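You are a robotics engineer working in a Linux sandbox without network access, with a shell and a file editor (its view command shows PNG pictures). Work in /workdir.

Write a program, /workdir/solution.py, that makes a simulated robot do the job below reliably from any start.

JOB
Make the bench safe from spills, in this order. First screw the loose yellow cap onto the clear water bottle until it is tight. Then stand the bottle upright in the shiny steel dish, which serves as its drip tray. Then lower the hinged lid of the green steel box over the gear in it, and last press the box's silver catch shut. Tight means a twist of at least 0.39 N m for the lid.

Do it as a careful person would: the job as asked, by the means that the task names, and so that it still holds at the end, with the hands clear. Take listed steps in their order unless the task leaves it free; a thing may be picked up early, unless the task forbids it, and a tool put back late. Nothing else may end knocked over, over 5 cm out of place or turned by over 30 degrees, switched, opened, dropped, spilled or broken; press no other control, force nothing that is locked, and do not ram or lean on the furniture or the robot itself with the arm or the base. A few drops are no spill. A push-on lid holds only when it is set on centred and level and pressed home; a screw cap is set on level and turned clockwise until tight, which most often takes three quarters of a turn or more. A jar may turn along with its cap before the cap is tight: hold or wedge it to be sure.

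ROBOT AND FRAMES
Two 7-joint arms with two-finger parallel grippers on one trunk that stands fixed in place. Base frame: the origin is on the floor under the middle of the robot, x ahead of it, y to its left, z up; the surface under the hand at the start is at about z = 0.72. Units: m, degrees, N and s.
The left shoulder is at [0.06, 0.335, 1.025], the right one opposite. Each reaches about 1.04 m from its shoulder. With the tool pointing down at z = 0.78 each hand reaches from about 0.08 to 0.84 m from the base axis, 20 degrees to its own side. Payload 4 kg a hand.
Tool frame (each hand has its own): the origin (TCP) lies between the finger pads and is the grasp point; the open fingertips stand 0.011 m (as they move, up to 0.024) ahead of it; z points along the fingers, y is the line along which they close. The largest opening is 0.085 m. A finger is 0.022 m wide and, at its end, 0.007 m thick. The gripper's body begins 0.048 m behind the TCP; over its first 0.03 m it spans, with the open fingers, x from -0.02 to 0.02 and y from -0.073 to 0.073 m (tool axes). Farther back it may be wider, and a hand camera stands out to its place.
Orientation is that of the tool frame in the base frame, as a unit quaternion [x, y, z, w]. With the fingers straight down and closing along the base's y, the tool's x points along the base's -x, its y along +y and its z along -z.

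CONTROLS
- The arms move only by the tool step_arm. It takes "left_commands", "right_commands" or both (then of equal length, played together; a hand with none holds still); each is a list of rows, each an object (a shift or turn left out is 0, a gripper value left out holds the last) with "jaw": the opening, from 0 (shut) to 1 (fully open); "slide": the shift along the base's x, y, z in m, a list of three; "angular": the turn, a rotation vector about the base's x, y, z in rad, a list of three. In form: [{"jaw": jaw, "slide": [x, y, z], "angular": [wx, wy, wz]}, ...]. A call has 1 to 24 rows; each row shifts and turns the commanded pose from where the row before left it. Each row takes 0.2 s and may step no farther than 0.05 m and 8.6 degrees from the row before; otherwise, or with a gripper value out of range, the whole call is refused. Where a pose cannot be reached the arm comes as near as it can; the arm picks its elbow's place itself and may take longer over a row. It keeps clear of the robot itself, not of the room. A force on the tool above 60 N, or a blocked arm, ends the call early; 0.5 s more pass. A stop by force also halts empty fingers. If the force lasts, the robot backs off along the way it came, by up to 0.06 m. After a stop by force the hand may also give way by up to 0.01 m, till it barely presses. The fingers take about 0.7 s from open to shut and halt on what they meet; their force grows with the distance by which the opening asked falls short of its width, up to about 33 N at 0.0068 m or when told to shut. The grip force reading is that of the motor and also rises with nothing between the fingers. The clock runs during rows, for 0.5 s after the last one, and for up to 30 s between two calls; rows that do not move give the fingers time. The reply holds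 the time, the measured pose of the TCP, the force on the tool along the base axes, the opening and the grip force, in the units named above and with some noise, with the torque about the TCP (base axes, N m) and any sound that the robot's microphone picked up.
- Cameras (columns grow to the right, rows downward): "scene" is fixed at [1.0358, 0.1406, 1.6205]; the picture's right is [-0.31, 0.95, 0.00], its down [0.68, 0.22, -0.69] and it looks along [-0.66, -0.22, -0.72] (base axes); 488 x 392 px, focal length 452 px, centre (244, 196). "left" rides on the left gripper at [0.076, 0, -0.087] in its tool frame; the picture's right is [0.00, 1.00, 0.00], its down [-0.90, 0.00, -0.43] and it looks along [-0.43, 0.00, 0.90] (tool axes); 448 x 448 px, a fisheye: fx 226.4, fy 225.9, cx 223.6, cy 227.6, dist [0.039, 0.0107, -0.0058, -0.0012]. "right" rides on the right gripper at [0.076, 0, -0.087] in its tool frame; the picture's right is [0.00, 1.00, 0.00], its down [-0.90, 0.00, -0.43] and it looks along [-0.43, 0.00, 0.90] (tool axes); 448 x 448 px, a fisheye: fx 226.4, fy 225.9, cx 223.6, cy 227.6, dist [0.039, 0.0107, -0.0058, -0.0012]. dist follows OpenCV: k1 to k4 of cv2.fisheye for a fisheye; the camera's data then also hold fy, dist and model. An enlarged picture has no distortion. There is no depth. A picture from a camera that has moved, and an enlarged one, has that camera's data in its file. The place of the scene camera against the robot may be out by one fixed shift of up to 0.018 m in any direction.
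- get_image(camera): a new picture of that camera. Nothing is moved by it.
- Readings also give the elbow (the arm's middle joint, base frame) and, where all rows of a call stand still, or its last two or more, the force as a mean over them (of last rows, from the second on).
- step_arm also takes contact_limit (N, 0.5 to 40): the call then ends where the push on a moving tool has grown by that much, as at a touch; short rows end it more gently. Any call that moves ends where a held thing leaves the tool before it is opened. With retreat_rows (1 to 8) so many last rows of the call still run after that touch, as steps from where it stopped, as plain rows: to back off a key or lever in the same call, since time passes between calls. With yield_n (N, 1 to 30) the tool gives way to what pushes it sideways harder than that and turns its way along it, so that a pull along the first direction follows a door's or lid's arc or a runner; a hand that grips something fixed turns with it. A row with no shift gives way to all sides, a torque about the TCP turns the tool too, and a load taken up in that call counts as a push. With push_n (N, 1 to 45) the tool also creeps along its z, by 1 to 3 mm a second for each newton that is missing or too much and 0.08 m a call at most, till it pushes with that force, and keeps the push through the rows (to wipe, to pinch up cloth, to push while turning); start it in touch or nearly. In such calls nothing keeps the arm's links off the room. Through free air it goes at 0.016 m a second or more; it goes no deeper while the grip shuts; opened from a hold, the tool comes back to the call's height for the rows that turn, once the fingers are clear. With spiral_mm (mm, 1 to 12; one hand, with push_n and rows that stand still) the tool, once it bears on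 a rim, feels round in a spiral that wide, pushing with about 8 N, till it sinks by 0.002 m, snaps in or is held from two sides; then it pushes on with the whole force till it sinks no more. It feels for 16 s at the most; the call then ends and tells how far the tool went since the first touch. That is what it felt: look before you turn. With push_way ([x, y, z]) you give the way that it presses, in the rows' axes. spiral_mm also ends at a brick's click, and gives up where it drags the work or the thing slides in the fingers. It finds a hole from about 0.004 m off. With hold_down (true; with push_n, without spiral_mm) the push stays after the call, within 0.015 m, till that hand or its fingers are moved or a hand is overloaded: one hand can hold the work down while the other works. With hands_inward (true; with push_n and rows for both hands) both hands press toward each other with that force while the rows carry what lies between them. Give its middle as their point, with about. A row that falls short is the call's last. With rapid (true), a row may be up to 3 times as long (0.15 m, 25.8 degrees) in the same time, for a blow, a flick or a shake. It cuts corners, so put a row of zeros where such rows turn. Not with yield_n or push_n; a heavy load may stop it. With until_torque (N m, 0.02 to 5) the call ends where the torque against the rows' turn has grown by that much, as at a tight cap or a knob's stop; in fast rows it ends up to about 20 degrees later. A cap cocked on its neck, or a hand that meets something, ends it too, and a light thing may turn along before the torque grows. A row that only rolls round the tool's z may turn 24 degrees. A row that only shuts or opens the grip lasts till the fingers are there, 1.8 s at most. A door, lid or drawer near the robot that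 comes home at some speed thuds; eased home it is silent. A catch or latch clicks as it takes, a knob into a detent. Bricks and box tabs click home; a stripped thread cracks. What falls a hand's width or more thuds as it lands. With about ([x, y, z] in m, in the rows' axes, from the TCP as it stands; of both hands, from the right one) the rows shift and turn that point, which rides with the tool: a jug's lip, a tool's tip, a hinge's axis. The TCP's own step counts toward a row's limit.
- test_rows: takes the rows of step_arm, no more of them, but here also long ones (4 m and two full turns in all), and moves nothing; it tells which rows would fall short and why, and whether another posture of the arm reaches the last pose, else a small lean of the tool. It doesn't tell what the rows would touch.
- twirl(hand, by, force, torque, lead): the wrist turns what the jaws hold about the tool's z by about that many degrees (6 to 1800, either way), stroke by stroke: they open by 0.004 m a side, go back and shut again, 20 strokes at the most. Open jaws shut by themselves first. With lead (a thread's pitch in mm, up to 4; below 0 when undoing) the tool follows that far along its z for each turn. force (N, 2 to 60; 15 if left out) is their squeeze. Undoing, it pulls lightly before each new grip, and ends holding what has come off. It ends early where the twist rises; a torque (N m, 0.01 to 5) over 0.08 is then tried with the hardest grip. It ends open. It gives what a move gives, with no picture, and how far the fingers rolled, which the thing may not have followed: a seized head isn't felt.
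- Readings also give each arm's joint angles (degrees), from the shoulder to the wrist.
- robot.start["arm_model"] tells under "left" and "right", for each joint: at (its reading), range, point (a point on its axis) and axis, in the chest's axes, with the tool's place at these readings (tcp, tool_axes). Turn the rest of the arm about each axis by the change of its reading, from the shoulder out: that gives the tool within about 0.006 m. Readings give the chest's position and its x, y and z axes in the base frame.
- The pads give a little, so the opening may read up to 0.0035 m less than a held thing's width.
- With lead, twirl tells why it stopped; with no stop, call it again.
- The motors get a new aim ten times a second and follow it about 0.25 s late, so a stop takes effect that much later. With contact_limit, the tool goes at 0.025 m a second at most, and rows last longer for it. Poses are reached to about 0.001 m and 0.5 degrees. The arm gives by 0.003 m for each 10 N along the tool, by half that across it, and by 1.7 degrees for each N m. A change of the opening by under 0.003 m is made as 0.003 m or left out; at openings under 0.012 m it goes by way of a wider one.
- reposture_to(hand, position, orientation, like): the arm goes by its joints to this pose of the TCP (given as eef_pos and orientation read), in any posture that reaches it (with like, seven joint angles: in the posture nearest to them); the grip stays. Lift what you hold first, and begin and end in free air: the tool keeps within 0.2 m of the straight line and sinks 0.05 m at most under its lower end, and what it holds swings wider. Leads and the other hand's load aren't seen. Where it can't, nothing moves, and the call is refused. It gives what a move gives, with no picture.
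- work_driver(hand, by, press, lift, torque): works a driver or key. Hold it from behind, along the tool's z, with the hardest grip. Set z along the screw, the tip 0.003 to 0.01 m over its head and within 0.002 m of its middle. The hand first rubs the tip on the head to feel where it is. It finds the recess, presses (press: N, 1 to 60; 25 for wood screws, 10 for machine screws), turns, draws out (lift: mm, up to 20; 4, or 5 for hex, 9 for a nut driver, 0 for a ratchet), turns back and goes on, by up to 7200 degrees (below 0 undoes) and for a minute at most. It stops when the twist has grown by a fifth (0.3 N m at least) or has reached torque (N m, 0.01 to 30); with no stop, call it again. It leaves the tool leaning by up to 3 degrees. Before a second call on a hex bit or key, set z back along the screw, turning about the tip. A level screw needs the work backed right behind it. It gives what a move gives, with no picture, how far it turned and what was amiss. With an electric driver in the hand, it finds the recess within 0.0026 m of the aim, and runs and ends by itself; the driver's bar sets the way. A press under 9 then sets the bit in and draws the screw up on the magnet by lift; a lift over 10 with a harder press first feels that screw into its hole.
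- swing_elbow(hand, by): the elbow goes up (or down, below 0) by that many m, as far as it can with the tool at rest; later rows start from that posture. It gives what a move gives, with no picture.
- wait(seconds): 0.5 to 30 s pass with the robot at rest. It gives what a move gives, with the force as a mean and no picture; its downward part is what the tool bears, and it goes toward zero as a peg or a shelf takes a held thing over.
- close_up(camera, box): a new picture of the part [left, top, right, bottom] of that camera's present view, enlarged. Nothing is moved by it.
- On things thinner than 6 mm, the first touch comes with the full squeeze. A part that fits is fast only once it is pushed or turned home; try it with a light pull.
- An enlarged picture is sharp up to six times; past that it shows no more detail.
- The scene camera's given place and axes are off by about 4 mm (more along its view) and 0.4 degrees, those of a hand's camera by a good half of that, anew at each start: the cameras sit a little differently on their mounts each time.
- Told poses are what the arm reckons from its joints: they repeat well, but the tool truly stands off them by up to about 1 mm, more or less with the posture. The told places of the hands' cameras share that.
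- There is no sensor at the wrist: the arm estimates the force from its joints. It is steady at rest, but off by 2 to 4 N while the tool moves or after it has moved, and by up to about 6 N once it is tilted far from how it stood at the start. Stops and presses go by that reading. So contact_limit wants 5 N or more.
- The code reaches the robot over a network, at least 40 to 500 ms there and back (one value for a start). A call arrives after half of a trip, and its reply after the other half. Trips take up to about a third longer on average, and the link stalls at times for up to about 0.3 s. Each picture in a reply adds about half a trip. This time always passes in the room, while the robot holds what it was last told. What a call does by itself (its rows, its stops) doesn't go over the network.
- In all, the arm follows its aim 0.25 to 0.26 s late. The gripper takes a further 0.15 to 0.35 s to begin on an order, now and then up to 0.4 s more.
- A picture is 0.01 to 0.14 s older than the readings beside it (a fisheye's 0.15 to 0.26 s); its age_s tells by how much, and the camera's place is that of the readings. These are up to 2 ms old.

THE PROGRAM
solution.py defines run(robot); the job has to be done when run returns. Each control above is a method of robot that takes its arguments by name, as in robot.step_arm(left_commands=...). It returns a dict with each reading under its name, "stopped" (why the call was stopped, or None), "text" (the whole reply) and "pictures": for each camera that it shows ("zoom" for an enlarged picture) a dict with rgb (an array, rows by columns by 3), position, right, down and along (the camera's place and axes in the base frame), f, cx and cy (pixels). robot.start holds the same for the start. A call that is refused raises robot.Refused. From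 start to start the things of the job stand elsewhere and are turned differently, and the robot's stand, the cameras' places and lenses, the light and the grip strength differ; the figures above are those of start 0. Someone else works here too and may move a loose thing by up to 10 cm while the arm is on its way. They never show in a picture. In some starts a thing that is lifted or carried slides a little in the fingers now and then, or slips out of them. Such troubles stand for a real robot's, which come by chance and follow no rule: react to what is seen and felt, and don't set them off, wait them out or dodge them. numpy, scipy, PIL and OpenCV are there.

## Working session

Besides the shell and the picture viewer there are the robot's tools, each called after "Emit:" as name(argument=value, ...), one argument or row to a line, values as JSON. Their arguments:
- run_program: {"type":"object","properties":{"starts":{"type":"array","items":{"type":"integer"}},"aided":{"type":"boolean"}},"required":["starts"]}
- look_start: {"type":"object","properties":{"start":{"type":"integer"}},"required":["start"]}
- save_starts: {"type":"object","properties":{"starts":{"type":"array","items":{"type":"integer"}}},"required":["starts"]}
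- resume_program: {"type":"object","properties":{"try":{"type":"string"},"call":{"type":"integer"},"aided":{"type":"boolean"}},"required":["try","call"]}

Start 0 reads:
t: 0.0
left_eef_pos: [0.4358, 0.147, 1.118]
left_orientation: [0.0, 1.0, 0.0, 0.0]
left_ft_force: [0.0, 0.0, 0.0]
left_ft_torque: [0.0, 0.0, 0.0]
left_width: 0.0851
left_finger_force: 0.0
left_joint angles: [1.5, 17.4, -34.8, 75.8, 9.9, 89.8, 144.9]
left_elbow: [0.1831, 0.3328, 1.4272]
right_eef_pos: [0.4075, -0.2131, 1.0885]
right_orientation: [0.0, 1.0, 0.0, 0.0]
right_ft_force: [0.0, 0.0, 0.0]
right_ft_torque: [0.0, 0.0, 0.0]
right_width: 0.0851
right_finger_force: 0.1
right_joint angles: [-33.5, 19.0, -70.7, 89.0, 18.0, 84.8, 142.1]
right_elbow: [0.1641, -0.4111, 1.4252]
chest position: [-0.0002, -0.0001, 1.0247]
chest axes: [[1.0, -0.0002, 0.0], [0.0002, 1.0, 0.0], [0.0, 0.0, 1.0]]
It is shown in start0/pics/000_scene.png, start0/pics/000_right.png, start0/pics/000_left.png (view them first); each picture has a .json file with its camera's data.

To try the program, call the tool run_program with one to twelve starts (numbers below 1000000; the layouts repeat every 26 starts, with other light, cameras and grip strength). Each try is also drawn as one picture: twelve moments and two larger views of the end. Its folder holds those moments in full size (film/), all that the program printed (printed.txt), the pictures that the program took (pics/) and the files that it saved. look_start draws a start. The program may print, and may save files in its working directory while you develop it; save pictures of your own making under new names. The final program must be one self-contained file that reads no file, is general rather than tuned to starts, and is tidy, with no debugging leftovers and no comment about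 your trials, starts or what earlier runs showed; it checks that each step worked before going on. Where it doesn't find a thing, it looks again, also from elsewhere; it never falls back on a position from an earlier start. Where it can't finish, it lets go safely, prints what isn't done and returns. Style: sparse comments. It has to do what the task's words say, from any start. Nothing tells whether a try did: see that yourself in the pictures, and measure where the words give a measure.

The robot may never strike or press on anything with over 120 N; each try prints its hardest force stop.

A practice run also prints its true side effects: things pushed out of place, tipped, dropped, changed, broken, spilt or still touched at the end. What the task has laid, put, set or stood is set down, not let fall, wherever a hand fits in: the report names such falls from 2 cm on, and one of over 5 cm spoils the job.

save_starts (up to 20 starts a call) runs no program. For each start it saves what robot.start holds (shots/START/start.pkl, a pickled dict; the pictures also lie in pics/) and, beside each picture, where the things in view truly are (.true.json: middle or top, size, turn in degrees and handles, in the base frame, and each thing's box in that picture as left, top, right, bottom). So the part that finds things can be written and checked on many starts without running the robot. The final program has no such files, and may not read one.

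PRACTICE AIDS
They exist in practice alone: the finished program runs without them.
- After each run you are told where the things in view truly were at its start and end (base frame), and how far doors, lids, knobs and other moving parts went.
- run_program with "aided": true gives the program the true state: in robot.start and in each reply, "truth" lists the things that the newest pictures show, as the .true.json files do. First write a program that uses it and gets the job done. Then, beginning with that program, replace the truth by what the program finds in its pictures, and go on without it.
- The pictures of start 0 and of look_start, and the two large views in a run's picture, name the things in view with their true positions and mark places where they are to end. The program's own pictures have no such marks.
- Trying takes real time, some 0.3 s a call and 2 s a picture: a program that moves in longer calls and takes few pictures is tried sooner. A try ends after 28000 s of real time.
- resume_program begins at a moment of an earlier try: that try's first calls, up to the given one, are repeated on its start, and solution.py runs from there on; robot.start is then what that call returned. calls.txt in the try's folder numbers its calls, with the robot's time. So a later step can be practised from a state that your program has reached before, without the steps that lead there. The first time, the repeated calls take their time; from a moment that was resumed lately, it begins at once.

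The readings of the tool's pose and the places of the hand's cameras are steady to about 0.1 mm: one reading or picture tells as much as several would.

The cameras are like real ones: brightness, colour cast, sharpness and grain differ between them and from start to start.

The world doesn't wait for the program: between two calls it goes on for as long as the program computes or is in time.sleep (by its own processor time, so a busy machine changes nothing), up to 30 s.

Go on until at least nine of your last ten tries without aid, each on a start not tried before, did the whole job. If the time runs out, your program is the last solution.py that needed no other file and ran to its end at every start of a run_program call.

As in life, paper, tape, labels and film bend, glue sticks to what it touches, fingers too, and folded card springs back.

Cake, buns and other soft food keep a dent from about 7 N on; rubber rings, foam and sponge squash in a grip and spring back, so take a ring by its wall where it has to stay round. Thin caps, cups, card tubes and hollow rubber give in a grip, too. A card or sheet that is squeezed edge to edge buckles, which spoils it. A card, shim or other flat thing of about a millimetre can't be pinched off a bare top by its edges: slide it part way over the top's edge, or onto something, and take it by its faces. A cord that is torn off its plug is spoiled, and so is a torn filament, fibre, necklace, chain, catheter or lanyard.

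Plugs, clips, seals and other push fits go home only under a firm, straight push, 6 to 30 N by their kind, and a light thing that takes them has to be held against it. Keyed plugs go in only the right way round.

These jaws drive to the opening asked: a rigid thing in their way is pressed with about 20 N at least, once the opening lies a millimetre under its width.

```bash
cd /workdir; ls -laR . | head -50; cat start0/pics/*.json; nproc; free -g; python3 -c "import cv2, scipy, numpy; print(cv2.__version__, scipy.__version__, numpy.__version__)"; pip list 2>/dev/null
```

```text
.:
total 16
drwxr-xr-x  4 agent agent 4096 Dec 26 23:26 .
drwxr-xr-x 22 root  root  4096 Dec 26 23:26 ..
drwxr-xr-x  2 agent agent 4096 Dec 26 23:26 pics
drwxr-xr-x  3 agent agent 4096 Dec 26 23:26 start0

./pics:
total 8
drwxr-xr-x 2 agent agent 4096 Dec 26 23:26 .
drwxr-xr-x 4 agent agent 4096 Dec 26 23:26 ..

./start0:
total 12
drwxr-xr-x 3 agent agent 4096 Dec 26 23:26 .
drwxr-xr-x 4 agent agent 4096 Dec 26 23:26 ..
drwxr-xr-x 2 agent agent 4096 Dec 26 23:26 pics

./start0/pics:
total 1104
drwxr-xr-x 2 agent agent   4096 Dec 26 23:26 .
drwxr-xr-x 3 agent agent   4096 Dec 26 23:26 ..
-rw-r--r-- 1 agent agent    271 Jan  1  1970 000_left.json
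-rw-r--r-- 1 agent agent 352057 Jan  1  1970 000_left.png
-rw-r--r-- 1 agent agent    272 Jan  1  1970 000_right.json
-rw-r--r-- 1 agent agent 350135 Jan  1  1970 000_right.png
-rw-r--r-- 1 agent agent    198 Jan  1  1970 000_scene.json
-rw-r--r-- 1 agent agent 404202 Jan  1  1970 000_scene.png
{"position": [0.3597, 0.1474, 1.2042], "right": [0.0002, 1.0, 0.0002], "down": [0.9026, -0.0002, 0.4304], "along": [0.4304, 0.0001, -0.9026], "f": 226.4, "cx": 223.6, "cy": 227.6, "fy": 225.9, "dist": [0.039, 0.0107, -0.0058, -0.0012], "model": "fisheye", "age_s": 0.187}{"position": [0.333, -0.2122, 1.1761], "right": [0.0012, 1.0, 0.0001], "down": [0.9024, -0.0011, 0.4308], "along": [0.4308, -0.0005, -0.9024], "f": 226.4, "cx": 223.6, "cy": 227.6, "fy": 225.9, "dist": [0.039, 0.0107, -0.0058, -0.0012], "model": "fisheye", "age_s": 0.233}{"position": [1.0358, 0.1406, 1.6205], "right": [-0.3119, 0.9501, 0.0], "down": [0.6847, 0.2247, -0.6934], "along": [-0.6588, -0.2162, -0.7206], "f": 452.4, "cx": 244.0, "cy": 196.0, "age_s": 0.063}2
               total        used        free      shared  buff/cache   available
Mem:               3           0           3           0           0           3
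Swap:              0           0           0
4.12.0 1.16.1 2.3.5
```

View /workdir/start0/pics/000_scene.png

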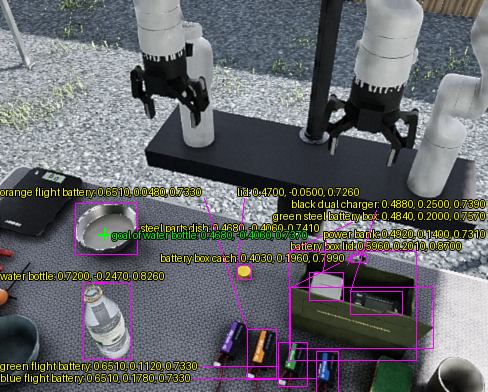

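View /workdir/start0/pics/000_left.png

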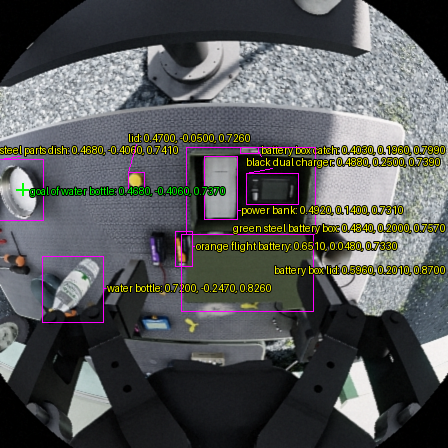

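View /workdir/start0/pics/000_right.png

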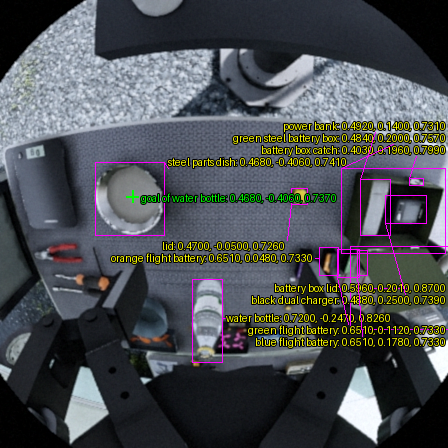

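Emit:
save_starts(
  starts=[0,1,2,3,4,5,6,7,8,9,10,11,12,13,14,15,16,17,18,19],
)

```text
shots/0: start.pkl, pics/000_scene.true.json, pics/000_right.true.json, pics/000_left.true.json
shots/1: start.pkl, pics/000_scene.true.json, pics/000_right.true.json, pics/000_left.true.json
shots/2: start.pkl, pics/000_scene.true.json, pics/000_right.true.json, pics/000_left.true.json
shots/3: start.pkl, pics/000_scene.true.json, pics/000_right.true.json, pics/000_left.true.json
shots/4: start.pkl, pics/000_scene.true.json, pics/000_right.true.json, pics/000_left.true.json
shots/5: start.pkl, pics/000_scene.true.json, pics/000_right.true.json, pics/000_left.true.json
shots/6: start.pkl, pics/000_scene.true.json, pics/000_right.true.json, pics/000_left.true.json
shots/7: start.pkl, pics/000_scene.true.json, pics/000_right.true.json, pics/000_left.true.json
shots/8: start.pkl, pics/000_scene.true.json, pics/000_right.true.json, pics/000_left.true.json
shots/9: start.pkl, pics/000_scene.true.json, pics/000_right.true.json, pics/000_left.true.json
shots/10: start.pkl, pics/000_scene.true.json, pics/000_right.true.json, pics/000_left.true.json
shots/11: start.pkl, pics/000_scene.true.json, pics/000_right.true.json, pics/000_left.true.json
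shots/12: start.pkl, pics/000_scene.true.json, pics/000_right.true.json, pics/000_left.true.json
shots/13: start.pkl, pics/000_scene.true.json, pics/000_right.true.json, pics/000_left.true.json
shots/14: start.pkl, pics/000_scene.true.json, pics/000_right.true.json, pics/000_left.true.json
shots/15: start.pkl, pics/000_scene.true.json, pics/000_right.true.json, pics/000_left.true.json
shots/16: start.pkl, pics/000_scene.true.json, pics/000_right.true.json, pics/000_left.true.json
shots/17: start.pkl, pics/000_scene.true.json, pics/000_right.true.json, pics/000_left.true.json
shots/18: start.pkl, pics/000_scene.true.json, pics/000_right.true.json, pics/000_left.true.json
shots/19: start.pkl, pics/000_scene.true.json, pics/000_right.true.json, pics/000_left.true.json
```

```bash
cd /workdir; ls -R shots | head -40; cat shots/0/pics/*scene*.true.json
```

```text
shots:
0
1
10
11
12
13
14
15
16
17
18
19
2
3
4
5
6
7
8
9

shots/0:
pics
start.pkl

shots/0/pics:
000_left.json
000_left.png
000_left.true.json
000_right.json
000_right.png
000_right.true.json
000_scene.json
000_scene.png
000_scene.true.json

shots/1:
pics
start.pkl
{"time_s": 0.0, "things": [{"name": "water bottle", "centre": [0.72, -0.247, 0.826], "size": [0.064, 0.064, 0.213], "yaw": 32.0, "tilt": 0, "foot_top_z": [0.72, 0.933], "box": [83, 283, 131, 359]}, {"name": "steel parts dish", "centre": [0.468, -0.406, 0.741], "size": [0.15, 0.146, 0.042], "yaw": -169.0, "tilt": 0, "foot_top_z": [0.72, 0.762], "box": [75, 203, 137, 254]}, {"name": "battery box lid", "centre": [0.596, 0.201, 0.87], "handles": [[0.619, 0.262, 0.956]], "moves": "turns", "axis": [0.0, 1.0, 0.0], "pivot": [0.572, 0.2, 0.79], "now": 105.0, "shut_open": [0.0, 105.0], "box": [290, 287, 433, 348]}, {"name": "battery box catch", "centre": [0.403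, 0.196, 0.799], "handles": [[0.403, 0.2, 0.805]], "moves": "turns", "axis": [0.0, 0.0, -1.0], "pivot": [0.403, 0.2, 0.794], "now": 90.0, "shut_open": [0.0, 90.0], "box": [351, 254, 366, 262]}, {"name": "green steel battery box", "centre": [0.484, 0.2, 0.757], "size": [0.236, 0.172, 0.074], "yaw": -90.0, "tilt": 0, "foot_top_z": [0.72, 0.793], "box": [289, 251, 416, 360]}, {"name": "power bank", "centre": [0.492, 0.14, 0.731], "size": [0.068, 0.14, 0.016], "yaw": -90.0, "tilt": 0, "foot_top_z": [0.723, 0.739], "box": [309, 272, 343, 300]}, {"name": "black dual charger", "centre": [0.488, 0.25, 0.739], "size": [0.106, 0.062, 0.033], "yaw": -90.0, "tilt": 0, "foot_top_z": [0.723, 0.756], "box": [350, 291, 402, 314]}, {"name": "lid", "centre": [0.47, -0.05, 0.726], "size": [0.032, 0.032, 0.013], "yaw": -90.0, "tilt": 0, "foot_top_z": [0.72, 0.733], "box": [237, 265, 251, 279]}, {"name": "green flight battery", "centre": [0.651, 0.112, 0.733], "size": [0.082, 0.035, 0.027], "yaw": -2.0, "tilt": 0, "foot_top_z": [0.72, 0.747], "box": [278, 342, 307, 386]}, {"name": "blue flight battery", "centre": [0.651, 0.178, 0.733], "size": [0.082, 0.035, 0.027], "yaw": 3.0, "tilt": 0, "foot_top_z": [0.72, 0.747], "box": [316, 351, 338, 392]}, {"name": "orange flight battery", "centre": [0.651, 0.048, 0.733], "size": [0.096, 0.035, 0.027], "yaw": 1.0, "tilt": 0, "foot_top_z": [0.72, 0.747], "box": [247, 329, 276, 379]}]}
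```

Emit:
save_starts(
  starts=[20,21,22,23,24,25,26,27,28,29,30,31,32,33,34,35,36,37,38,39],
)

```text
shots/20: start.pkl, pics/000_scene.true.json, pics/000_right.true.json, pics/000_left.true.json
shots/21: start.pkl, pics/000_scene.true.json, pics/000_right.true.json, pics/000_left.true.json
shots/22: start.pkl, pics/000_scene.true.json, pics/000_right.true.json, pics/000_left.true.json
shots/23: start.pkl, pics/000_scene.true.json, pics/000_right.true.json, pics/000_left.true.json
shots/24: start.pkl, pics/000_scene.true.json, pics/000_right.true.json, pics/000_left.true.json
shots/25: start.pkl, pics/000_scene.true.json, pics/000_right.true.json, pics/000_left.true.json
shots/26: start.pkl, pics/000_scene.true.json, pics/000_right.true.json, pics/000_left.true.json
shots/27: start.pkl, pics/000_scene.true.json, pics/000_right.true.json, pics/000_left.true.json
shots/28: start.pkl, pics/000_scene.true.json, pics/000_right.true.json, pics/000_left.true.json
shots/29: start.pkl, pics/000_scene.true.json, pics/000_right.true.json, pics/000_left.true.json
shots/30: start.pkl, pics/000_scene.true.json, pics/000_right.true.json, pics/000_left.true.json
shots/31: start.pkl, pics/000_scene.true.json, pics/000_right.true.json, pics/000_left.true.json
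shots/32: start.pkl, pics/000_scene.true.json, pics/000_right.true.json, pics/000_left.true.json
shots/33: start.pkl, pics/000_scene.true.json, pics/000_right.true.json, pics/000_left.true.json
shots/34: start.pkl, pics/000_scene.true.json, pics/000_right.true.json, pics/000_left.true.json
shots/35: start.pkl, pics/000_scene.true.json, pics/000_right.true.json, pics/000_left.true.json
shots/36: start.pkl, pics/000_scene.true.json, pics/000_right.true.json, pics/000_left.true.json
shots/37: start.pkl, pics/000_scene.true.json, pics/000_right.true.json, pics/000_left.true.json
shots/38: start.pkl, pics/000_scene.true.json, pics/000_right.true.json, pics/000_left.true.json
shots/39: start.pkl, pics/000_scene.true.json, pics/000_right.true.json, pics/000_left.true.json
```

```bash
cd /workdir; cat > tab.py <<'E'
import json,glob,pickle
import numpy as np
for s in range(40):
    T={}
    for c in ['scene','left','right']:
        for t in json.load(open(f'shots/{s}/pics/000_{c}.true.json'))['things']:
            T.setdefault(t['name'],t)
    st=pickle.load(open(f'shots/{s}/start.pkl','rb'))
    print(s,'L',np.round(st['left_eef_pos'],2),'R',np.round(st['right_eef_pos'],2),'chest',st['chest position'], 'scene',st['pictures']['scene']['position'])
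    for n in ['water bottle','lid','steel parts dish','green steel battery box','battery box lid','battery box catch']:
        t=T.get(n)
        print('   ',n,{k:v for k,v in t.items() if k not in('name','box','moves','tilt')} if t else None)
    print('    others',[n for n in T if n not in ['water bottle','lid','steel parts dish','green steel battery box','battery box lid','battery box catch']])
E
python3 tab.py | head -64; python3 -c "
import pickle
st=pickle.load(open('shots/0/start.pkl','rb'))
for k,v in st.items():
    if k=='pictures':
        for c,p in v.items(): print(c,{a:(b if a!='rgb' else b.shape) for a,b in p.items()})
    else: print(k,v)
"
```

```text
0 L [0.44 0.15 1.12] R [ 0.41 -0.21  1.09] chest [-0.0002, -0.0001, 1.0247] scene [1.0358 0.1406 1.6205]
    water bottle {'centre': [0.72, -0.247, 0.826], 'size': [0.064, 0.064, 0.213], 'yaw': 32.0, 'foot_top_z': [0.72, 0.933]}
    lid {'centre': [0.47, -0.05, 0.726], 'size': [0.032, 0.032, 0.013], 'yaw': -90.0, 'foot_top_z': [0.72, 0.733]}
    steel parts dish {'centre': [0.468, -0.406, 0.741], 'size': [0.15, 0.146, 0.042], 'yaw': -169.0, 'foot_top_z': [0.72, 0.762]}
    green steel battery box {'centre': [0.484, 0.2, 0.757], 'size': [0.236, 0.172, 0.074], 'yaw': -90.0, 'foot_top_z': [0.72, 0.793]}
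    battery box lid {'centre': [0.596, 0.201, 0.87], 'handles': [[0.619, 0.262, 0.956]], 'axis': [0.0, 1.0, 0.0], 'pivot': [0.572, 0.2, 0.79], 'now': 105.0, 'shut_open': [0.0, 105.0]}
    battery box catch {'centre': [0.403, 0.196, 0.799], 'handles': [[0.403, 0.2, 0.805]], 'axis': [0.0, 0.0, -1.0], 'pivot': [0.403, 0.2, 0.794], 'now': 90.0, 'shut_open': [0.0, 90.0]}
    others ['power bank', 'black dual charger', 'green flight battery', 'blue flight battery', 'orange flight battery']
1 L [0.43 0.16 1.15] R [ 0.34 -0.15  1.18] chest [0.0, -0.0002, 1.0249] scene [ 0.9914 -0.2316  1.6783]
    water bottle {'centre': [0.669, -0.168, 0.826], 'size': [0.064, 0.064, 0.213], 'yaw': 180.0, 'foot_top_z': [0.72, 0.933]}
    lid None
    steel parts dish {'centre': [0.59, -0.397, 0.741], 'size': [0.15, 0.146, 0.042], 'yaw': 8.0, 'foot_top_z': [0.72, 0.762]}
    green steel battery box {'centre': [0.484, 0.2, 0.757], 'size': [0.236, 0.172, 0.074], 'yaw': -90.0, 'foot_top_z': [0.72, 0.793]}
    battery box lid {'centre': [0.596, 0.201, 0.87], 'handles': [[0.619, 0.262, 0.956]], 'axis': [0.0, 1.0, 0.0], 'pivot': [0.572, 0.2, 0.79], 'now': 105.0, 'shut_open': [0.0, 105.0]}
    battery box catch {'centre': [0.403, 0.196, 0.799], 'handles': [[0.403, 0.2, 0.805]], 'axis': [0.0, 0.0, -1.0], 'pivot': [0.403, 0.2, 0.794], 'now': 90.0, 'shut_open': [0.0, 90.0]}
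    others ['black dual charger', 'power bank']
2 L [0.39 0.25 1.14] R [ 0.46 -0.58  1.07] chest [-0.0, -0.0001, 1.0248] scene [1.106  0.6878 1.7689]
    water bottle {'centre': [0.726, -0.188, 0.826], 'size': [0.064, 0.064, 0.213], 'yaw': 59.0, 'foot_top_z': [0.72, 0.933]}
    lid None
    steel parts dish {'centre': [0.499, -0.224, 0.741], 'size': [0.15, 0.146, 0.042], 'yaw': -4.0, 'foot_top_z': [0.72, 0.762]}
    green steel battery box {'centre': [0.484, 0.3, 0.757], 'size': [0.236, 0.172, 0.074], 'yaw': -90.0, 'foot_top_z': [0.72, 0.793]}
    battery box lid {'centre': [0.596, 0.301, 0.87], 'handles': [[0.619, 0.362, 0.956]], 'axis': [0.0, 1.0, 0.0], 'pivot': [0.572, 0.3, 0.79], 'now': 105.0, 'shut_open': [0.0, 105.0]}
    battery box catch {'centre': [0.403, 0.296, 0.799], 'handles': [[0.403, 0.3, 0.805]], 'axis': [0.0, 0.0, -1.0], 'pivot': [0.403, 0.3, 0.794], 'now': 90.0, 'shut_open': [0.0, 90.0]}
    others ['kitchen scale', 'kitchen scale tare button', 'pliers', 'cross screwdriver', 'power bank', 'hex key', 'black dual charger', 'nut driver']
3 L [0.39 0.24 1.12] R [ 0.43 -0.15  1.09] chest [0.0, -0.0002, 1.0249] scene [ 1.1457 -0.1185  1.5316]
    water bottle {'centre': [0.456, -0.281, 0.826], 'size': [0.064, 0.064, 0.213], 'yaw': 85.0, 'foot_top_z': [0.72, 0.933]}
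    lid {'centre': [0.47, 0.0, 0.726], 'size': [0.032, 0.032, 0.013], 'yaw': -90.0, 'foot_top_z': [0.72, 0.733]}
    steel parts dish {'centre': [0.601, -0.328, 0.741], 'size': [0.15, 0.146, 0.042], 'yaw': -101.0, 'foot_top_z': [0.72, 0.762]}
    green steel battery box {'centre': [0.484, 0.25, 0.757], 'size': [0.236, 0.172, 0.074], 'yaw': -90.0, 'foot_top_z': [0.72, 0.793]}
    battery box lid {'centre': [0.595, 0.251, 0.87], 'handles': [[0.618, 0.312, 0.956]], 'axis': [0.0, 1.0, 0.0], 'pivot': [0.572, 0.25, 0.79], 'now': 105.0, 'shut_open': [0.0, 105.0]}
    battery box catch {'centre': [0.403, 0.246, 0.799], 'handles': [[0.403, 0.25, 0.805]], 'axis': [0.0, 0.0, -1.0], 'pivot': [0.403, 0.25, 0.794], 'now': 90.0, 'shut_open': [0.0, 90.0]}
    others ['black dual charger', 'power bank']
4 L [0.41 0.35 1.13] R [ 0.37 -0.04  1.1 ] chest [-0.0001, -0.0001, 1.0247] scene [1.3354 0.2471 1.6936]
    water bottle {'centre': [0.408, -0.063, 0.826], 'size': [0.064, 0.064, 0.213], 'yaw': 135.0, 'foot_top_z': [0.72, 0.933]}
    lid {'centre': [0.42, 0.05, 0.726], 'size': [0.032, 0.032, 0.013], 'yaw': -90.0, 'foot_top_z': [0.72, 0.733]}
    steel parts dish {'centre': [0.485, -0.232, 0.741], 'size': [0.15, 0.146, 0.042], 'yaw': 141.0, 'foot_top_z': [0.72, 0.762]}
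    green steel battery box {'centre': [0.434, 0.3, 0.757], 'size': [0.236, 0.172, 0.074], 'yaw': -90.0, 'foot_top_z': [0.72, 0.793]}
    battery box lid {'centre': [0.546, 0.301, 0.87], 'handles': [[0.569, 0.362, 0.956]], 'axis': [0.0, 1.0, 0.0], 'pivot': [0.522, 0.3, 0.79], 'now': 105.0, 'shut_open': [0.0, 105.0]}
    battery box catch {'centre': [0.353, 0.296, 0.799], 'handles': [[0.353, 0.3, 0.805]], 'axis': [0.0, 0.0, -1.0], 'pivot': [0.353, 0.3, 0.794], 'now': 90.0, 'shut_open': [0.0, 90.0]}
    others ['black dual charger', 'power bank', 'mug', 'sponge', 'purple flight battery', 'blue flight battery']
5 L [0.34 0.16 1.18] R [ 0.44 -0.14  1.14] chest [0.0001, -0.0001, 1.0247] scene [0.9123 0.4047 1.4542]
    water bottle {'centre': [0.465, -0.222, 0.826], 'size': [0.064, 0.064, 0.213], 'yaw': 19.0, 'foot_top_z': [0.72, 0.933]}
    lid {'centre': [0.42, -0.05, 0.726], 'size': [0.032, 0.032, 0.013], 'yaw': -90.0, 'foot_top_z': [0.72, 0.733]}
    steel parts dish {'centre': [0.46, -0.386, 0.741], 'size': [0.15, 0.146, 0.042], 'yaw': -141.0, 'foot_top_z': [0.72, 0.762]}
    green steel battery box None
    battery box lid {'centre': [0.546, 0.201, 0.87], 'handles': [[0.569, 0.262, 0.956]], 'axis': [0.0, 1.0, 0.0], 'pivot': [0.522, 0.2, 0.79], 'now': 105.0, 'shut_open': [0.0, 105.0]}
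    battery box catch {'centre': [0.353, 0.196, 0.799], 'handles': [[0.353, 0.2, 0.805]], 'axis': [0.0, 0.0, -1.0], 'pivot': [0.353, 0.2, 0.794], 'now': 90.0, 'shut_open': [0.0, 90.0]}
    others []
6 L [0.46 0.29 1.12] R [ 0.45 -0.61  1.07] chest [-0.0001, -0.0001, 1.0248] scene [ 1.1776 -0.0844  1.6246]
    water bottle {'centre': [0.751, -0.117, 0.826], 'size': [0.064, 0.064, 0.213], 'yaw': 138.0, 'foot_top_z': [0.72, 0.933]}
    lid None
    steel parts dish {'centre': [0.57, -0.314, 0.741], 'size': [0.15, 0.146, 0.042], 'yaw': -58.0, 'foot_top_z': [0.72, 0.762]}
    green steel battery box {'centre': [0.534, 0.25, 0.757], 'size': [0.236, 0.172, 0.074], 'yaw': -90.0, 'foot_top_z': [0.72, 0.793]}
    battery box lid {'centre': [0.646, 0.251, 0.87], 'handles': [[0.669, 0.312, 0.956]], 'axis': [0.0, 1.0, 0.0], 'pivot': [0.622, 0.25, 0.79], 'now': 105.0, 'shut_open': [0.0, 105.0]}
    battery box catch {'centre': [0.453, 0.246, 0.799], 'handles': [[0.453, 0.25, 0.805]], 'axis': [0.0, 0.0, -1.0], 'pivot': [0.453, 0.25, 0.794], 'now': 90.0, 'shut_open': [0.0, 90.0]}
    others ['kitchen scale tare button', 'kitchen scale', 'dual charger current roller', 'black dual charger', 'pliers', 'power bank', 'sponge', 'mug', 'hex key', 'blue flight battery']
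7 L [0.39 0.25 1.12] R [ 0.45 -0.07  1.1 ] chest [-0.0, -0.0, 1.0247] scene [-0.0157 -0.7347  1.1545]
    water bottle {'centre': [0.557, -0.086, 0.826], 'size': [0.064, 0.064, 0.213], 'yaw': -86.0, 'foot_top_z': [0.72, 0.933]}
    lid {'centre': [0.47, 0.0, 0.726], 'size': [0.032, 0.032, 0.013], 'yaw': -90.0, 'foot_top_z': [0.72, 0.733]}
    steel parts dish {'centre': [0.429, -0.244, 0.741], 'size': [0.15, 0.146, 0.042], 'yaw': -42.0, 'foot_top_z': [0.72, 0.762]}
    green steel battery box {'centre': [0.484, 0.25, 0.757], 'size': [0.236, 0.172, 0.074], 'yaw': -90.0, 'foot_top_z': [0.72, 0.793]}
    battery box lid {'centre': [0.596, 0.251, 0.87], 'handles': [[0.619, 0.312, 0.956]], 'axis': [0.0, 1.0, 0.0], 'pivot': [0.572, 0.25, 0.79], 'now': 105.0, 'shut_open': [0.0, 105.0]}
    battery box catch {'centre': [0.403, 0.246, 0.799], 'handles': [[0.403, 0.25, 0.805]], 'axis': [0.0, 0.0, -1.0], 'pivot': [0.403, 0.25, 0.794], 'now': 90.0, 'shut_open': [0.0, 90.0]}
    others ['black dual charger', 'power bank', 'purple flight battery', 'orange flight battery']
stopped None
text t: 0.0
left_eef_pos: [0.4358, 0.147, 1.118]
left_orientation: [0.0, 1.0, 0.0, 0.0]
left_ft_force: [0.0, 0.0, 0.0]
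left_ft_torque: [0.0, 0.0, 0.0]
left_width: 0.0851
left_finger_force: 0.0
left_joint angles: [1.5, 17.4, -34.8, 75.8, 9.9, 89.8, 144.9]
left_elbow: [0.1831, 0.3328, 1.4272]
right_eef_pos: [0.4075, -0.2131, 1.0885]
right_orientation: [0.0, 1.0, 0.0, 0.0]
right_ft_force: [0.0, 0.0, 0.0]
right_ft_torque: [0.0, 0.0, 0.0]
right_width: 0.0851
right_finger_force: 0.1
right_joint angles: [-33.5, 19.0, -70.7, 89.0, 18.0, 84.8, 142.1]
right_elbow: [0.1641, -0.4111, 1.4252]
chest position: [-0.0002, -0.0001, 1.0247]
chest axes: [[1.0, -0.0002, 0.0], [0.0002, 1.0, 0.0], [0.0, 0.0, 1.0]]
t 0.0
left_eef_pos [0.4358, 0.147, 1.118]
left_orientation [0.0, 1.0, 0.0, 0.0]
left_ft_force [0.0, 0.0, 0.0]
left_ft_torque [0.0, 0.0, 0.0]
left_width 0.0851
left_finger_force 0.0
left_joint angles [1.5, 17.4, -34.8, 75.8, 9.9, 89.8, 144.9]
left_elbow [0.1831, 0.3328, 1.4272]
right_eef_pos [0.4075, -0.2131, 1.0885]
right_orientation [0.0, 1.0, 0.0, 0.0]
right_ft_force [0.0, 0.0, 0.0]
right_ft_torque [0.0, 0.0, 0.0]
right_width 0.0851
right_finger_force 0.1
right_joint angles [-33.5, 19.0, -70.7, 89.0, 18.0, 84.8, 142.1]
right_elbow [0.1641, -0.4111, 1.4252]
chest position [-0.0002, -0.0001, 1.0247]
chest axes [[1.0, -0.0002, 0.0], [0.0002, 1.0, 0.0], [0.0, 0.0, 1.0]]
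scene {'position': array([1.0358, 0.1406, 1.6205]), 'right': array([-0.3119,  0.9501,  0.    ]), 'down': array([ 0.6847,  0.2247, -0.6934]), 'along': array([-0.6588, -0.2162, -0.7206]), 'f': 452.4, 'cx': 244.0, 'cy': 196.0, 'age_s': 0.063, 'rgb': (392, 488, 3)}
right {'position': array([ 0.333 , -0.2122,  1.1761]), 'right': array([1.2e-03, 1.0e+00, 1.0e-04]), 'down': array([ 0.9024, -0.0011,  0.4308]), 'along': array([ 4.308e-01, -5.000e-04, -9.024e-01]), 'f': 226.4, 'cx': 223.6, 'cy': 227.6, 'fy': 225.9, 'dist': array([ 0.039 ,  0.0107, -0.0058, -0.0012]), 'model': 'fisheye', 'age_s': 0.233, 'rgb': (448, 448, 3)}
left {'position': array([0.3597, 0.1474, 1.2042]), 'right': array([2.e-04, 1.e+00, 2.e-04]), 'down': array([ 9.026e-01, -2.000e-04,  4.304e-01]), 'along': array([ 4.304e-01,  1.000e-04, -9.026e-01]), 'f': 226.4, 'cx': 223.6, 'cy': 227.6, 'fy': 225.9, 'dist': array([ 0.039 ,  0.0107, -0.0058, -0.0012]), 'model': 'fisheye', 'age_s': 0.187, 'rgb': (448, 448, 3)}
arm_model {'left': {'at': [1.53, 17.4, -34.82, 75.75, 9.87, 89.84, 144.86], 'range': [[-175.0, 175.0], [-126.0, 126.0], [-175.0, 175.0], [2.0, 145.0], [-175.0, 175.0], [-117.0, 117.0], [-175.0, 175.0]], 'point': [[0.06, 0.33, -0.1284], [0.0601, 0.3354, 0.0], [0.1232, 0.3401, 0.2008], [0.1825, 0.3332, 0.4026], [0.3493, 0.2082, 0.403], [0.4359, 0.1471, 0.4027], [0.4358, 0.147, 0.2352]], 'axis': [[0.0, 0.0, -1.0], [0.0268, 0.9996, 0.0], [0.299, -0.008, 0.9542], [0.5666, 0.8061, -0.1708], [0.8178, -0.5755, -0.0031], [0.5755, 0.8178, 0.0006], [0.0001, 0.0007, -1.0]], 'slides': [False, False, False, False, False, False, False], 'tcp': [0.4358, 0.1471, 0.0932], 'tool_axes': [[-1.0, -0.0002, -0.0001], [-0.0002, 1.0, 0.0007], [0.0001, 0.0007, -1.0]]}, 'right': {'at': [-33.48, 19.0, -70.71, 88.99, 17.98, 84.75, 142.06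], 'range': [[-175.0, 175.0], [-126.0, 126.0], [-175.0, 175.0], [2.0, 145.0], [-175.0, 175.0], [-117.0, 117.0], [-175.0, 175.0]], 'point': [[0.06, -0.33, -0.1284], [0.057, -0.3345, 0.0], [0.1107, -0.3776, 0.1989], [0.1642, -0.4105, 0.3998], [0.3244, -0.2781, 0.3828], [0.4076, -0.2132, 0.3732], [0.4075, -0.213, 0.2057]], 'axis': [[0.0, 0.0, 1.0], [0.5516, 0.8341, 0.0], [-0.2716, 0.1796, -0.9455], [-0.5621, 0.7678, 0.3074], [-0.7858, -0.6117, 0.091], [-0.6143, 0.7891, 0.0], [-0.0004, -0.0003, 1.0]], 'slides': [False, False, False, False, False, False, False], 'tcp': [0.4076, -0.2129, 0.0637], 'tool_axes': [[-1.0, 0.0006, -0.0004], [0.0006, 1.0, 0.0003], [0.0004, 0.0003, -1.0]]}}Traceback (most recent call last):
  File "/workdir/tab.py", line 12, in <module>
    print('   ',n,{k:v for k,v in t.items() if k not in('name','box','moves','tilt')} if t else None)
    ~~~~~^^^^^^^^^^^^^^^^^^^^^^^^^^^^^^^^^^^^^^^^^^^^^^^^^^^^^^^^^^^^^^^^^^^^^^^^^^^^^^^^^^^^^^^^^^^^
BrokenPipeError: [Errno 32] Broken pipe
```

```bash
cd /workdir; cat > tab.py <<'E'
import json,glob,pickle
import numpy as np
for s in range(40):
    T={}
    for c in ['scene','left','right']:
        for t in json.load(open(f'shots/{s}/pics/000_{c}.true.json'))['things']:
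            T.setdefault(t['name'],t)
    st=pickle.load(open(f'shots/{s}/start.pkl','rb'))
    g=lambda n,k='centre': T[n][k] if n in T else None
    print(s,'bot',g('water bottle'),'cap',g('lid'),'dish',g('steel parts dish'),'piv',g('battery box lid','pivot'),g('battery box lid','now'),g('green steel battery box','yaw'),'catch',g('battery box catch','pivot'), 'L',np.round(st['left_eef_pos'],2),'R',np.round(st['right_eef_pos'],2),np.round(st['pictures']['scene']['position'],2))
E
python3 tab.py
cat > mont.py <<'E'
import sys,pickle,numpy as np,cv2
def mont(ims,cols,out):
    h=max(i.shape[0] for i in ims);w=max(i.shape[1] for i in ims)
    rows=(len(ims)+cols-1)//cols
    M=np.zeros((rows*h,cols*w,3),np.uint8)
    for k,i in enumerate(ims):
        M[k//cols*h:k//cols*h+i.shape[0],k%cols*w:k%cols*w+i.shape[1]]=i
    cv2.imwrite(out,M[...,::-1])
if __name__=='__main__':
    cam=sys.argv[1]; a,b=int(sys.argv[2]),int(sys.argv[3])
    ims=[]
    for s in range(a,b):
        im=pickle.load(open(f'shots/{s}/start.pkl','rb'))['pictures'][cam]['rgb'].copy()
        cv2.putText(im,str(s),(5,25),0,0.9,(255,0,0),2); ims.append(im)
    mont(ims,4,sys.argv[4])
E
python3 mont.py scene 0 12 pics/m1.png; python3 mont.py scene 12 24 pics/m2.png
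```

```text
0 bot [0.72, -0.247, 0.826] cap [0.47, -0.05, 0.726] dish [0.468, -0.406, 0.741] piv [0.572, 0.2, 0.79] 105.0 -90.0 catch [0.403, 0.2, 0.794] L [0.44 0.15 1.12] R [ 0.41 -0.21  1.09] [1.04 0.14 1.62]
1 bot [0.669, -0.168, 0.826] cap None dish [0.59, -0.397, 0.741] piv [0.572, 0.2, 0.79] 105.0 -90.0 catch [0.403, 0.2, 0.794] L [0.43 0.16 1.15] R [ 0.34 -0.15  1.18] [ 0.99 -0.23  1.68]
2 bot [0.726, -0.188, 0.826] cap None dish [0.499, -0.224, 0.741] piv [0.572, 0.3, 0.79] 105.0 -90.0 catch [0.403, 0.3, 0.794] L [0.39 0.25 1.14] R [ 0.46 -0.58  1.07] [1.11 0.69 1.77]
3 bot [0.456, -0.281, 0.826] cap [0.47, 0.0, 0.726] dish [0.601, -0.328, 0.741] piv [0.572, 0.25, 0.79] 105.0 -90.0 catch [0.403, 0.25, 0.794] L [0.39 0.24 1.12] R [ 0.43 -0.15  1.09] [ 1.15 -0.12  1.53]
4 bot [0.408, -0.063, 0.826] cap [0.42, 0.05, 0.726] dish [0.485, -0.232, 0.741] piv [0.522, 0.3, 0.79] 105.0 -90.0 catch [0.353, 0.3, 0.794] L [0.41 0.35 1.13] R [ 0.37 -0.04  1.1 ] [1.34 0.25 1.69]
5 bot [0.465, -0.222, 0.826] cap [0.42, -0.05, 0.726] dish [0.46, -0.386, 0.741] piv [0.522, 0.2, 0.79] 105.0 None catch [0.353, 0.2, 0.794] L [0.34 0.16 1.18] R [ 0.44 -0.14  1.14] [0.91 0.4  1.45]
6 bot [0.751, -0.117, 0.826] cap None dish [0.57, -0.314, 0.741] piv [0.622, 0.25, 0.79] 105.0 -90.0 catch [0.453, 0.25, 0.794] L [0.46 0.29 1.12] R [ 0.45 -0.61  1.07] [ 1.18 -0.08  1.62]
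7 bot [0.557, -0.086, 0.826] cap [0.47, 0.0, 0.726] dish [0.429, -0.244, 0.741] piv [0.572, 0.25, 0.79] 105.0 -90.0 catch [0.403, 0.25, 0.794] L [0.39 0.25 1.12] R [ 0.45 -0.07  1.1 ] [-0.02 -0.73  1.15]
8 bot [0.419, -0.081, 0.826] cap [0.47, 0.0, 0.726] dish [0.736, -0.2, 0.741] piv [0.572, 0.25, 0.79] 105.0 -90.0 catch [0.403, 0.25, 0.794] L [0.4  0.23 1.16] R [ 0.45 -0.11  1.13] [ 0.29 -0.88  1.15]
9 bot [0.683, -0.015, 0.826] cap None dish [0.466, -0.253, 0.741] piv [0.572, 0.3, 0.79] 105.0 -90.0 catch [0.403, 0.3, 0.794] L [0.4  0.37 1.16] R [ 0.37 -0.49  1.14] [ 0.41 -0.62  1.68]
10 bot [0.563, -0.283, 0.826] cap [0.52, 0.0, 0.726] dish [0.803, -0.193, 0.741] piv [0.622, 0.25, 0.79] 105.0 -90.0 catch [0.453, 0.25, 0.794] L [0.39 0.24 1.13] R [ 0.43 -0.16  1.13] [0.74 0.7  1.49]
11 bot [0.457, -0.216, 0.826] cap [0.52, 0.0, 0.726] dish [0.677, -0.333, 0.741] piv [0.622, 0.25, 0.79] 105.0 -90.0 catch [0.453, 0.25, 0.794] L [0.4  0.22 1.11] R [ 0.44 -0.14  1.09] [1.15 0.33 1.51]
12 bot [0.481, -0.151, 0.826] cap None dish [0.545, -0.306, 0.741] piv [0.572, 0.25, 0.79] 105.0 -90.0 catch [0.403, 0.25, 0.794] L [0.4  0.22 1.16] R [ 0.35 -0.13  1.17] [ 1.01 -0.05  1.63]
13 bot [0.756, -0.148, 0.826] cap None dish [0.523, -0.307, 0.741] piv [0.622, 0.3, 0.79] 105.0 -90.0 catch [0.453, 0.3, 0.794] L [0.38 0.25 1.14] R [ 0.46 -0.59  1.07] [0.75 0.55 1.6 ]
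14 bot [0.645, -0.125, 0.826] cap [0.52, 0.0, 0.726] dish [0.475, -0.301, 0.741] piv [0.622, 0.25, 0.79] 105.0 -90.0 catch [0.453, 0.25, 0.794] L [0.37 0.27 1.14] R [ 0.45 -0.09  1.07] [ 0.82 -0.45  1.63]
15 bot [0.433, -0.159, 0.826] cap [0.42, 0.05, 0.726] dish [0.648, -0.12, 0.741] piv [0.522, 0.3, 0.79] 105.0 -90.0 catch [0.353, 0.3, 0.794] L [0.38 0.26 1.18] R [ 0.45 -0.09  1.09] [ 0.22 -0.75  1.23]
16 bot [0.662, -0.094, 0.826] cap [0.42, 0.05, 0.726] dish [0.576, -0.271, 0.741] piv [0.522, 0.3, 0.79] 105.0 -90.0 catch [0.353, 0.3, 0.794] L [0.39 0.24 1.13] R [ 0.47 -0.56  1.07] [0.01 0.29 1.72]
17 bot [0.45, -0.163, 0.826] cap [0.47, 0.0, 0.726] dish [0.574, -0.362, 0.741] piv [0.572, 0.25, 0.79] 105.0 -90.0 catch [0.403, 0.25, 0.794] L [0.39 0.24 1.16] R [ 0.44 -0.12  1.07] [ 1.17 -0.74  1.73]
18 bot [0.366, -0.247, 0.826] cap None dish [0.532, -0.379, 0.741] piv [0.522, 0.2, 0.79] 105.0 -90.0 catch [0.353, 0.2, 0.794] L [0.35 0.14 1.16] R [ 0.33 -0.17  1.19] [0.11 0.58 1.55]
19 bot [0.59, -0.191, 0.826] cap [0.42, 0.0, 0.726] dish [0.56, -0.327, 0.741] piv [0.522, 0.25, 0.79] 105.0 -90.0 catch [0.353, 0.25, 0.794] L [0.4  0.23 1.11] R [ 0.36 -0.1   1.17] [-0.06 -1.03  1.65]
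20 bot [0.672, -0.061, 0.826] cap None dish [0.478, -0.202, 0.741] piv [0.572, 0.25, 0.79] 105.0 -90.0 catch [0.403, 0.25, 0.794] L [0.43 0.33 1.11] R [ 0.46 -0.58  1.09] [ 1.   -0.67  1.45]
21 bot [0.686, -0.154, 0.826] cap [0.42, 0.0, 0.726] dish [0.477, -0.236, 0.741] piv [0.522, 0.25, 0.79] 105.0 -90.0 catch [0.353, 0.25, 0.794] L [0.39 0.25 1.19] R [ 0.45 -0.11  1.09] [ 0.9  -0.2   1.63]
22 bot [0.808, -0.067, 0.826] cap [0.52, 0.0, 0.726] dish [0.504, -0.289, 0.741] piv [0.622, 0.25, 0.79] 105.0 -90.0 catch [0.453, 0.25, 0.794] L [0.4  0.23 1.11] R [ 0.44 -0.12  1.12] [0.61 0.66 1.48]
23 bot [0.831, -0.192, 0.826] cap None dish [0.564, -0.25, 0.741] piv [0.622, 0.25, 0.79] 105.0 -90.0 catch [0.453, 0.25, 0.794] L [0.4  0.22 1.11] R [ 0.34 -0.54  1.18] [0.56 0.9  1.77]
24 bot [0.532, -0.317, 0.826] cap [0.52, 0.0, 0.726] dish [0.698, -0.132, 0.741] piv [0.622, 0.25, 0.79] 105.0 -90.0 catch [0.453, 0.25, 0.794] L [0.42 0.18 1.12] R [ 0.44 -0.12  1.09] [ 1.12 -0.32  1.47]
25 bot [0.778, -0.158, 0.826] cap None dish [0.488, -0.434, 0.741] piv [0.572, 0.2, 0.79] 105.0 -90.0 catch [0.403, 0.2, 0.794] L [0.47 0.27 1.09] R [ 0.42 -0.2   1.16] [ 0.69 -0.82  1.56]
26 bot [0.72, -0.247, 0.826] cap [0.47, -0.05, 0.726] dish [0.468, -0.406, 0.741] piv [0.572, 0.2, 0.79] 105.0 None catch [0.403, 0.2, 0.794] L [0.35 0.14 1.18] R [ 0.41 -0.21  1.09] [0.68 0.66 1.4 ]
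27 bot [0.669, -0.168, 0.826] cap None dish [0.59, -0.397, 0.741] piv [0.572, 0.2, 0.79] 105.0 -90.0 catch [0.403, 0.2, 0.794] L [0.42 0.19 1.16] R [ 0.36 -0.12  1.19] [0.76 0.34 1.7 ]
28 bot [0.726, -0.188, 0.826] cap [0.47, 0.05, 0.726] dish [0.499, -0.224, 0.741] piv [0.572, 0.3, 0.79] 105.0 -90.0 catch [0.403, 0.3, 0.794] L [0.36 0.29 1.16] R [ 0.44 -0.13  1.13] [1.   0.09 1.61]
29 bot [0.456, -0.281, 0.826] cap None dish [0.601, -0.328, 0.741] piv [0.572, 0.25, 0.79] 105.0 -90.0 catch [0.403, 0.25, 0.794] L [0.46 0.29 1.1 ] R [ 0.36 -0.12  1.16] [ 0.93 -0.34  1.68]
30 bot [0.408, -0.063, 0.826] cap [0.42, 0.05, 0.726] dish [0.485, -0.232, 0.741] piv [0.522, 0.3, 0.79] 105.0 -90.0 catch [0.353, 0.3, 0.794] L [0.36 0.29 1.14] R [ 0.45 -0.07  1.09] [0.64 0.48 1.67]
31 bot [0.465, -0.222, 0.826] cap None dish [0.46, -0.386, 0.741] piv [0.522, 0.2, 0.79] 105.0 -90.0 catch [0.353, 0.2, 0.794] L [0.43 0.16 1.14] R [ 0.35 -0.14  1.17] [ 0.94 -0.46  1.56]
32 bot [0.751, -0.117, 0.826] cap [0.52, 0.0, 0.726] dish [0.57, -0.314, 0.741] piv [0.622, 0.25, 0.79] 105.0 -90.0 catch [0.453, 0.25, 0.794] L [0.44 0.32 1.1 ] R [ 0.43 -0.15  1.09] [ 0.95 -0.54  1.54]
33 bot [0.557, -0.086, 0.826] cap [0.47, 0.0, 0.726] dish [0.429, -0.244, 0.741] piv [0.572, 0.25, 0.79] 105.0 -90.0 catch [0.403, 0.25, 0.794] L [0.37 0.28 1.17] R [ 0.37 -0.06  1.16] [ 0.11 -0.99  1.59]
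34 bot [0.419, -0.081, 0.826] cap None dish [0.736, -0.2, 0.741] piv [0.572, 0.25, 0.79] 105.0 -90.0 catch [0.403, 0.25, 0.794] L [0.43 0.33 1.12] R [ 0.37 -0.08  1.16] [ 0.28 -1.53  1.6 ]
35 bot [0.683, -0.015, 0.826] cap [0.47, 0.05, 0.726] dish [0.466, -0.253, 0.741] piv [0.572, 0.3, 0.79] 105.0 -90.0 catch [0.403, 0.3, 0.794] L [0.44 0.32 1.13] R [ 0.45 -0.1   1.07] [ 0.22 -1.34  1.78]
36 bot [0.563, -0.283, 0.826] cap [0.52, 0.0, 0.726] dish [0.803, -0.193, 0.741] piv [0.622, 0.25, 0.79] 105.0 -90.0 catch [0.453, 0.25, 0.794] L [0.39 0.24 1.15] R [ 0.43 -0.16  1.09] [ 1.18 -0.13  1.59]
37 bot [0.457, -0.216, 0.826] cap [0.52, 0.0, 0.726] dish [0.677, -0.333, 0.741] piv [0.622, 0.25, 0.79] 105.0 None catch [0.453, 0.25, 0.794] L [0.33 0.18 1.19] R [ 0.44 -0.13  1.09] [ 1.26 -0.26  1.46]
38 bot [0.481, -0.151, 0.826] cap [0.47, 0.0, 0.726] dish [0.545, -0.306, 0.741] piv [0.572, 0.25, 0.79] 105.0 -90.0 catch [0.403, 0.25, 0.794] L [0.4  0.23 1.16] R [ 0.45 -0.07  1.09] [ 0.64 -0.8   1.42]
39 bot [0.756, -0.148, 0.826] cap None dish [0.523, -0.307, 0.741] piv [0.622, 0.3, 0.79] 105.0 -90.0 catch [0.453, 0.3, 0.794] L [0.4  0.22 1.14] R [ 0.46 -0.59  1.11] [0.56 0.44 1.74]
```

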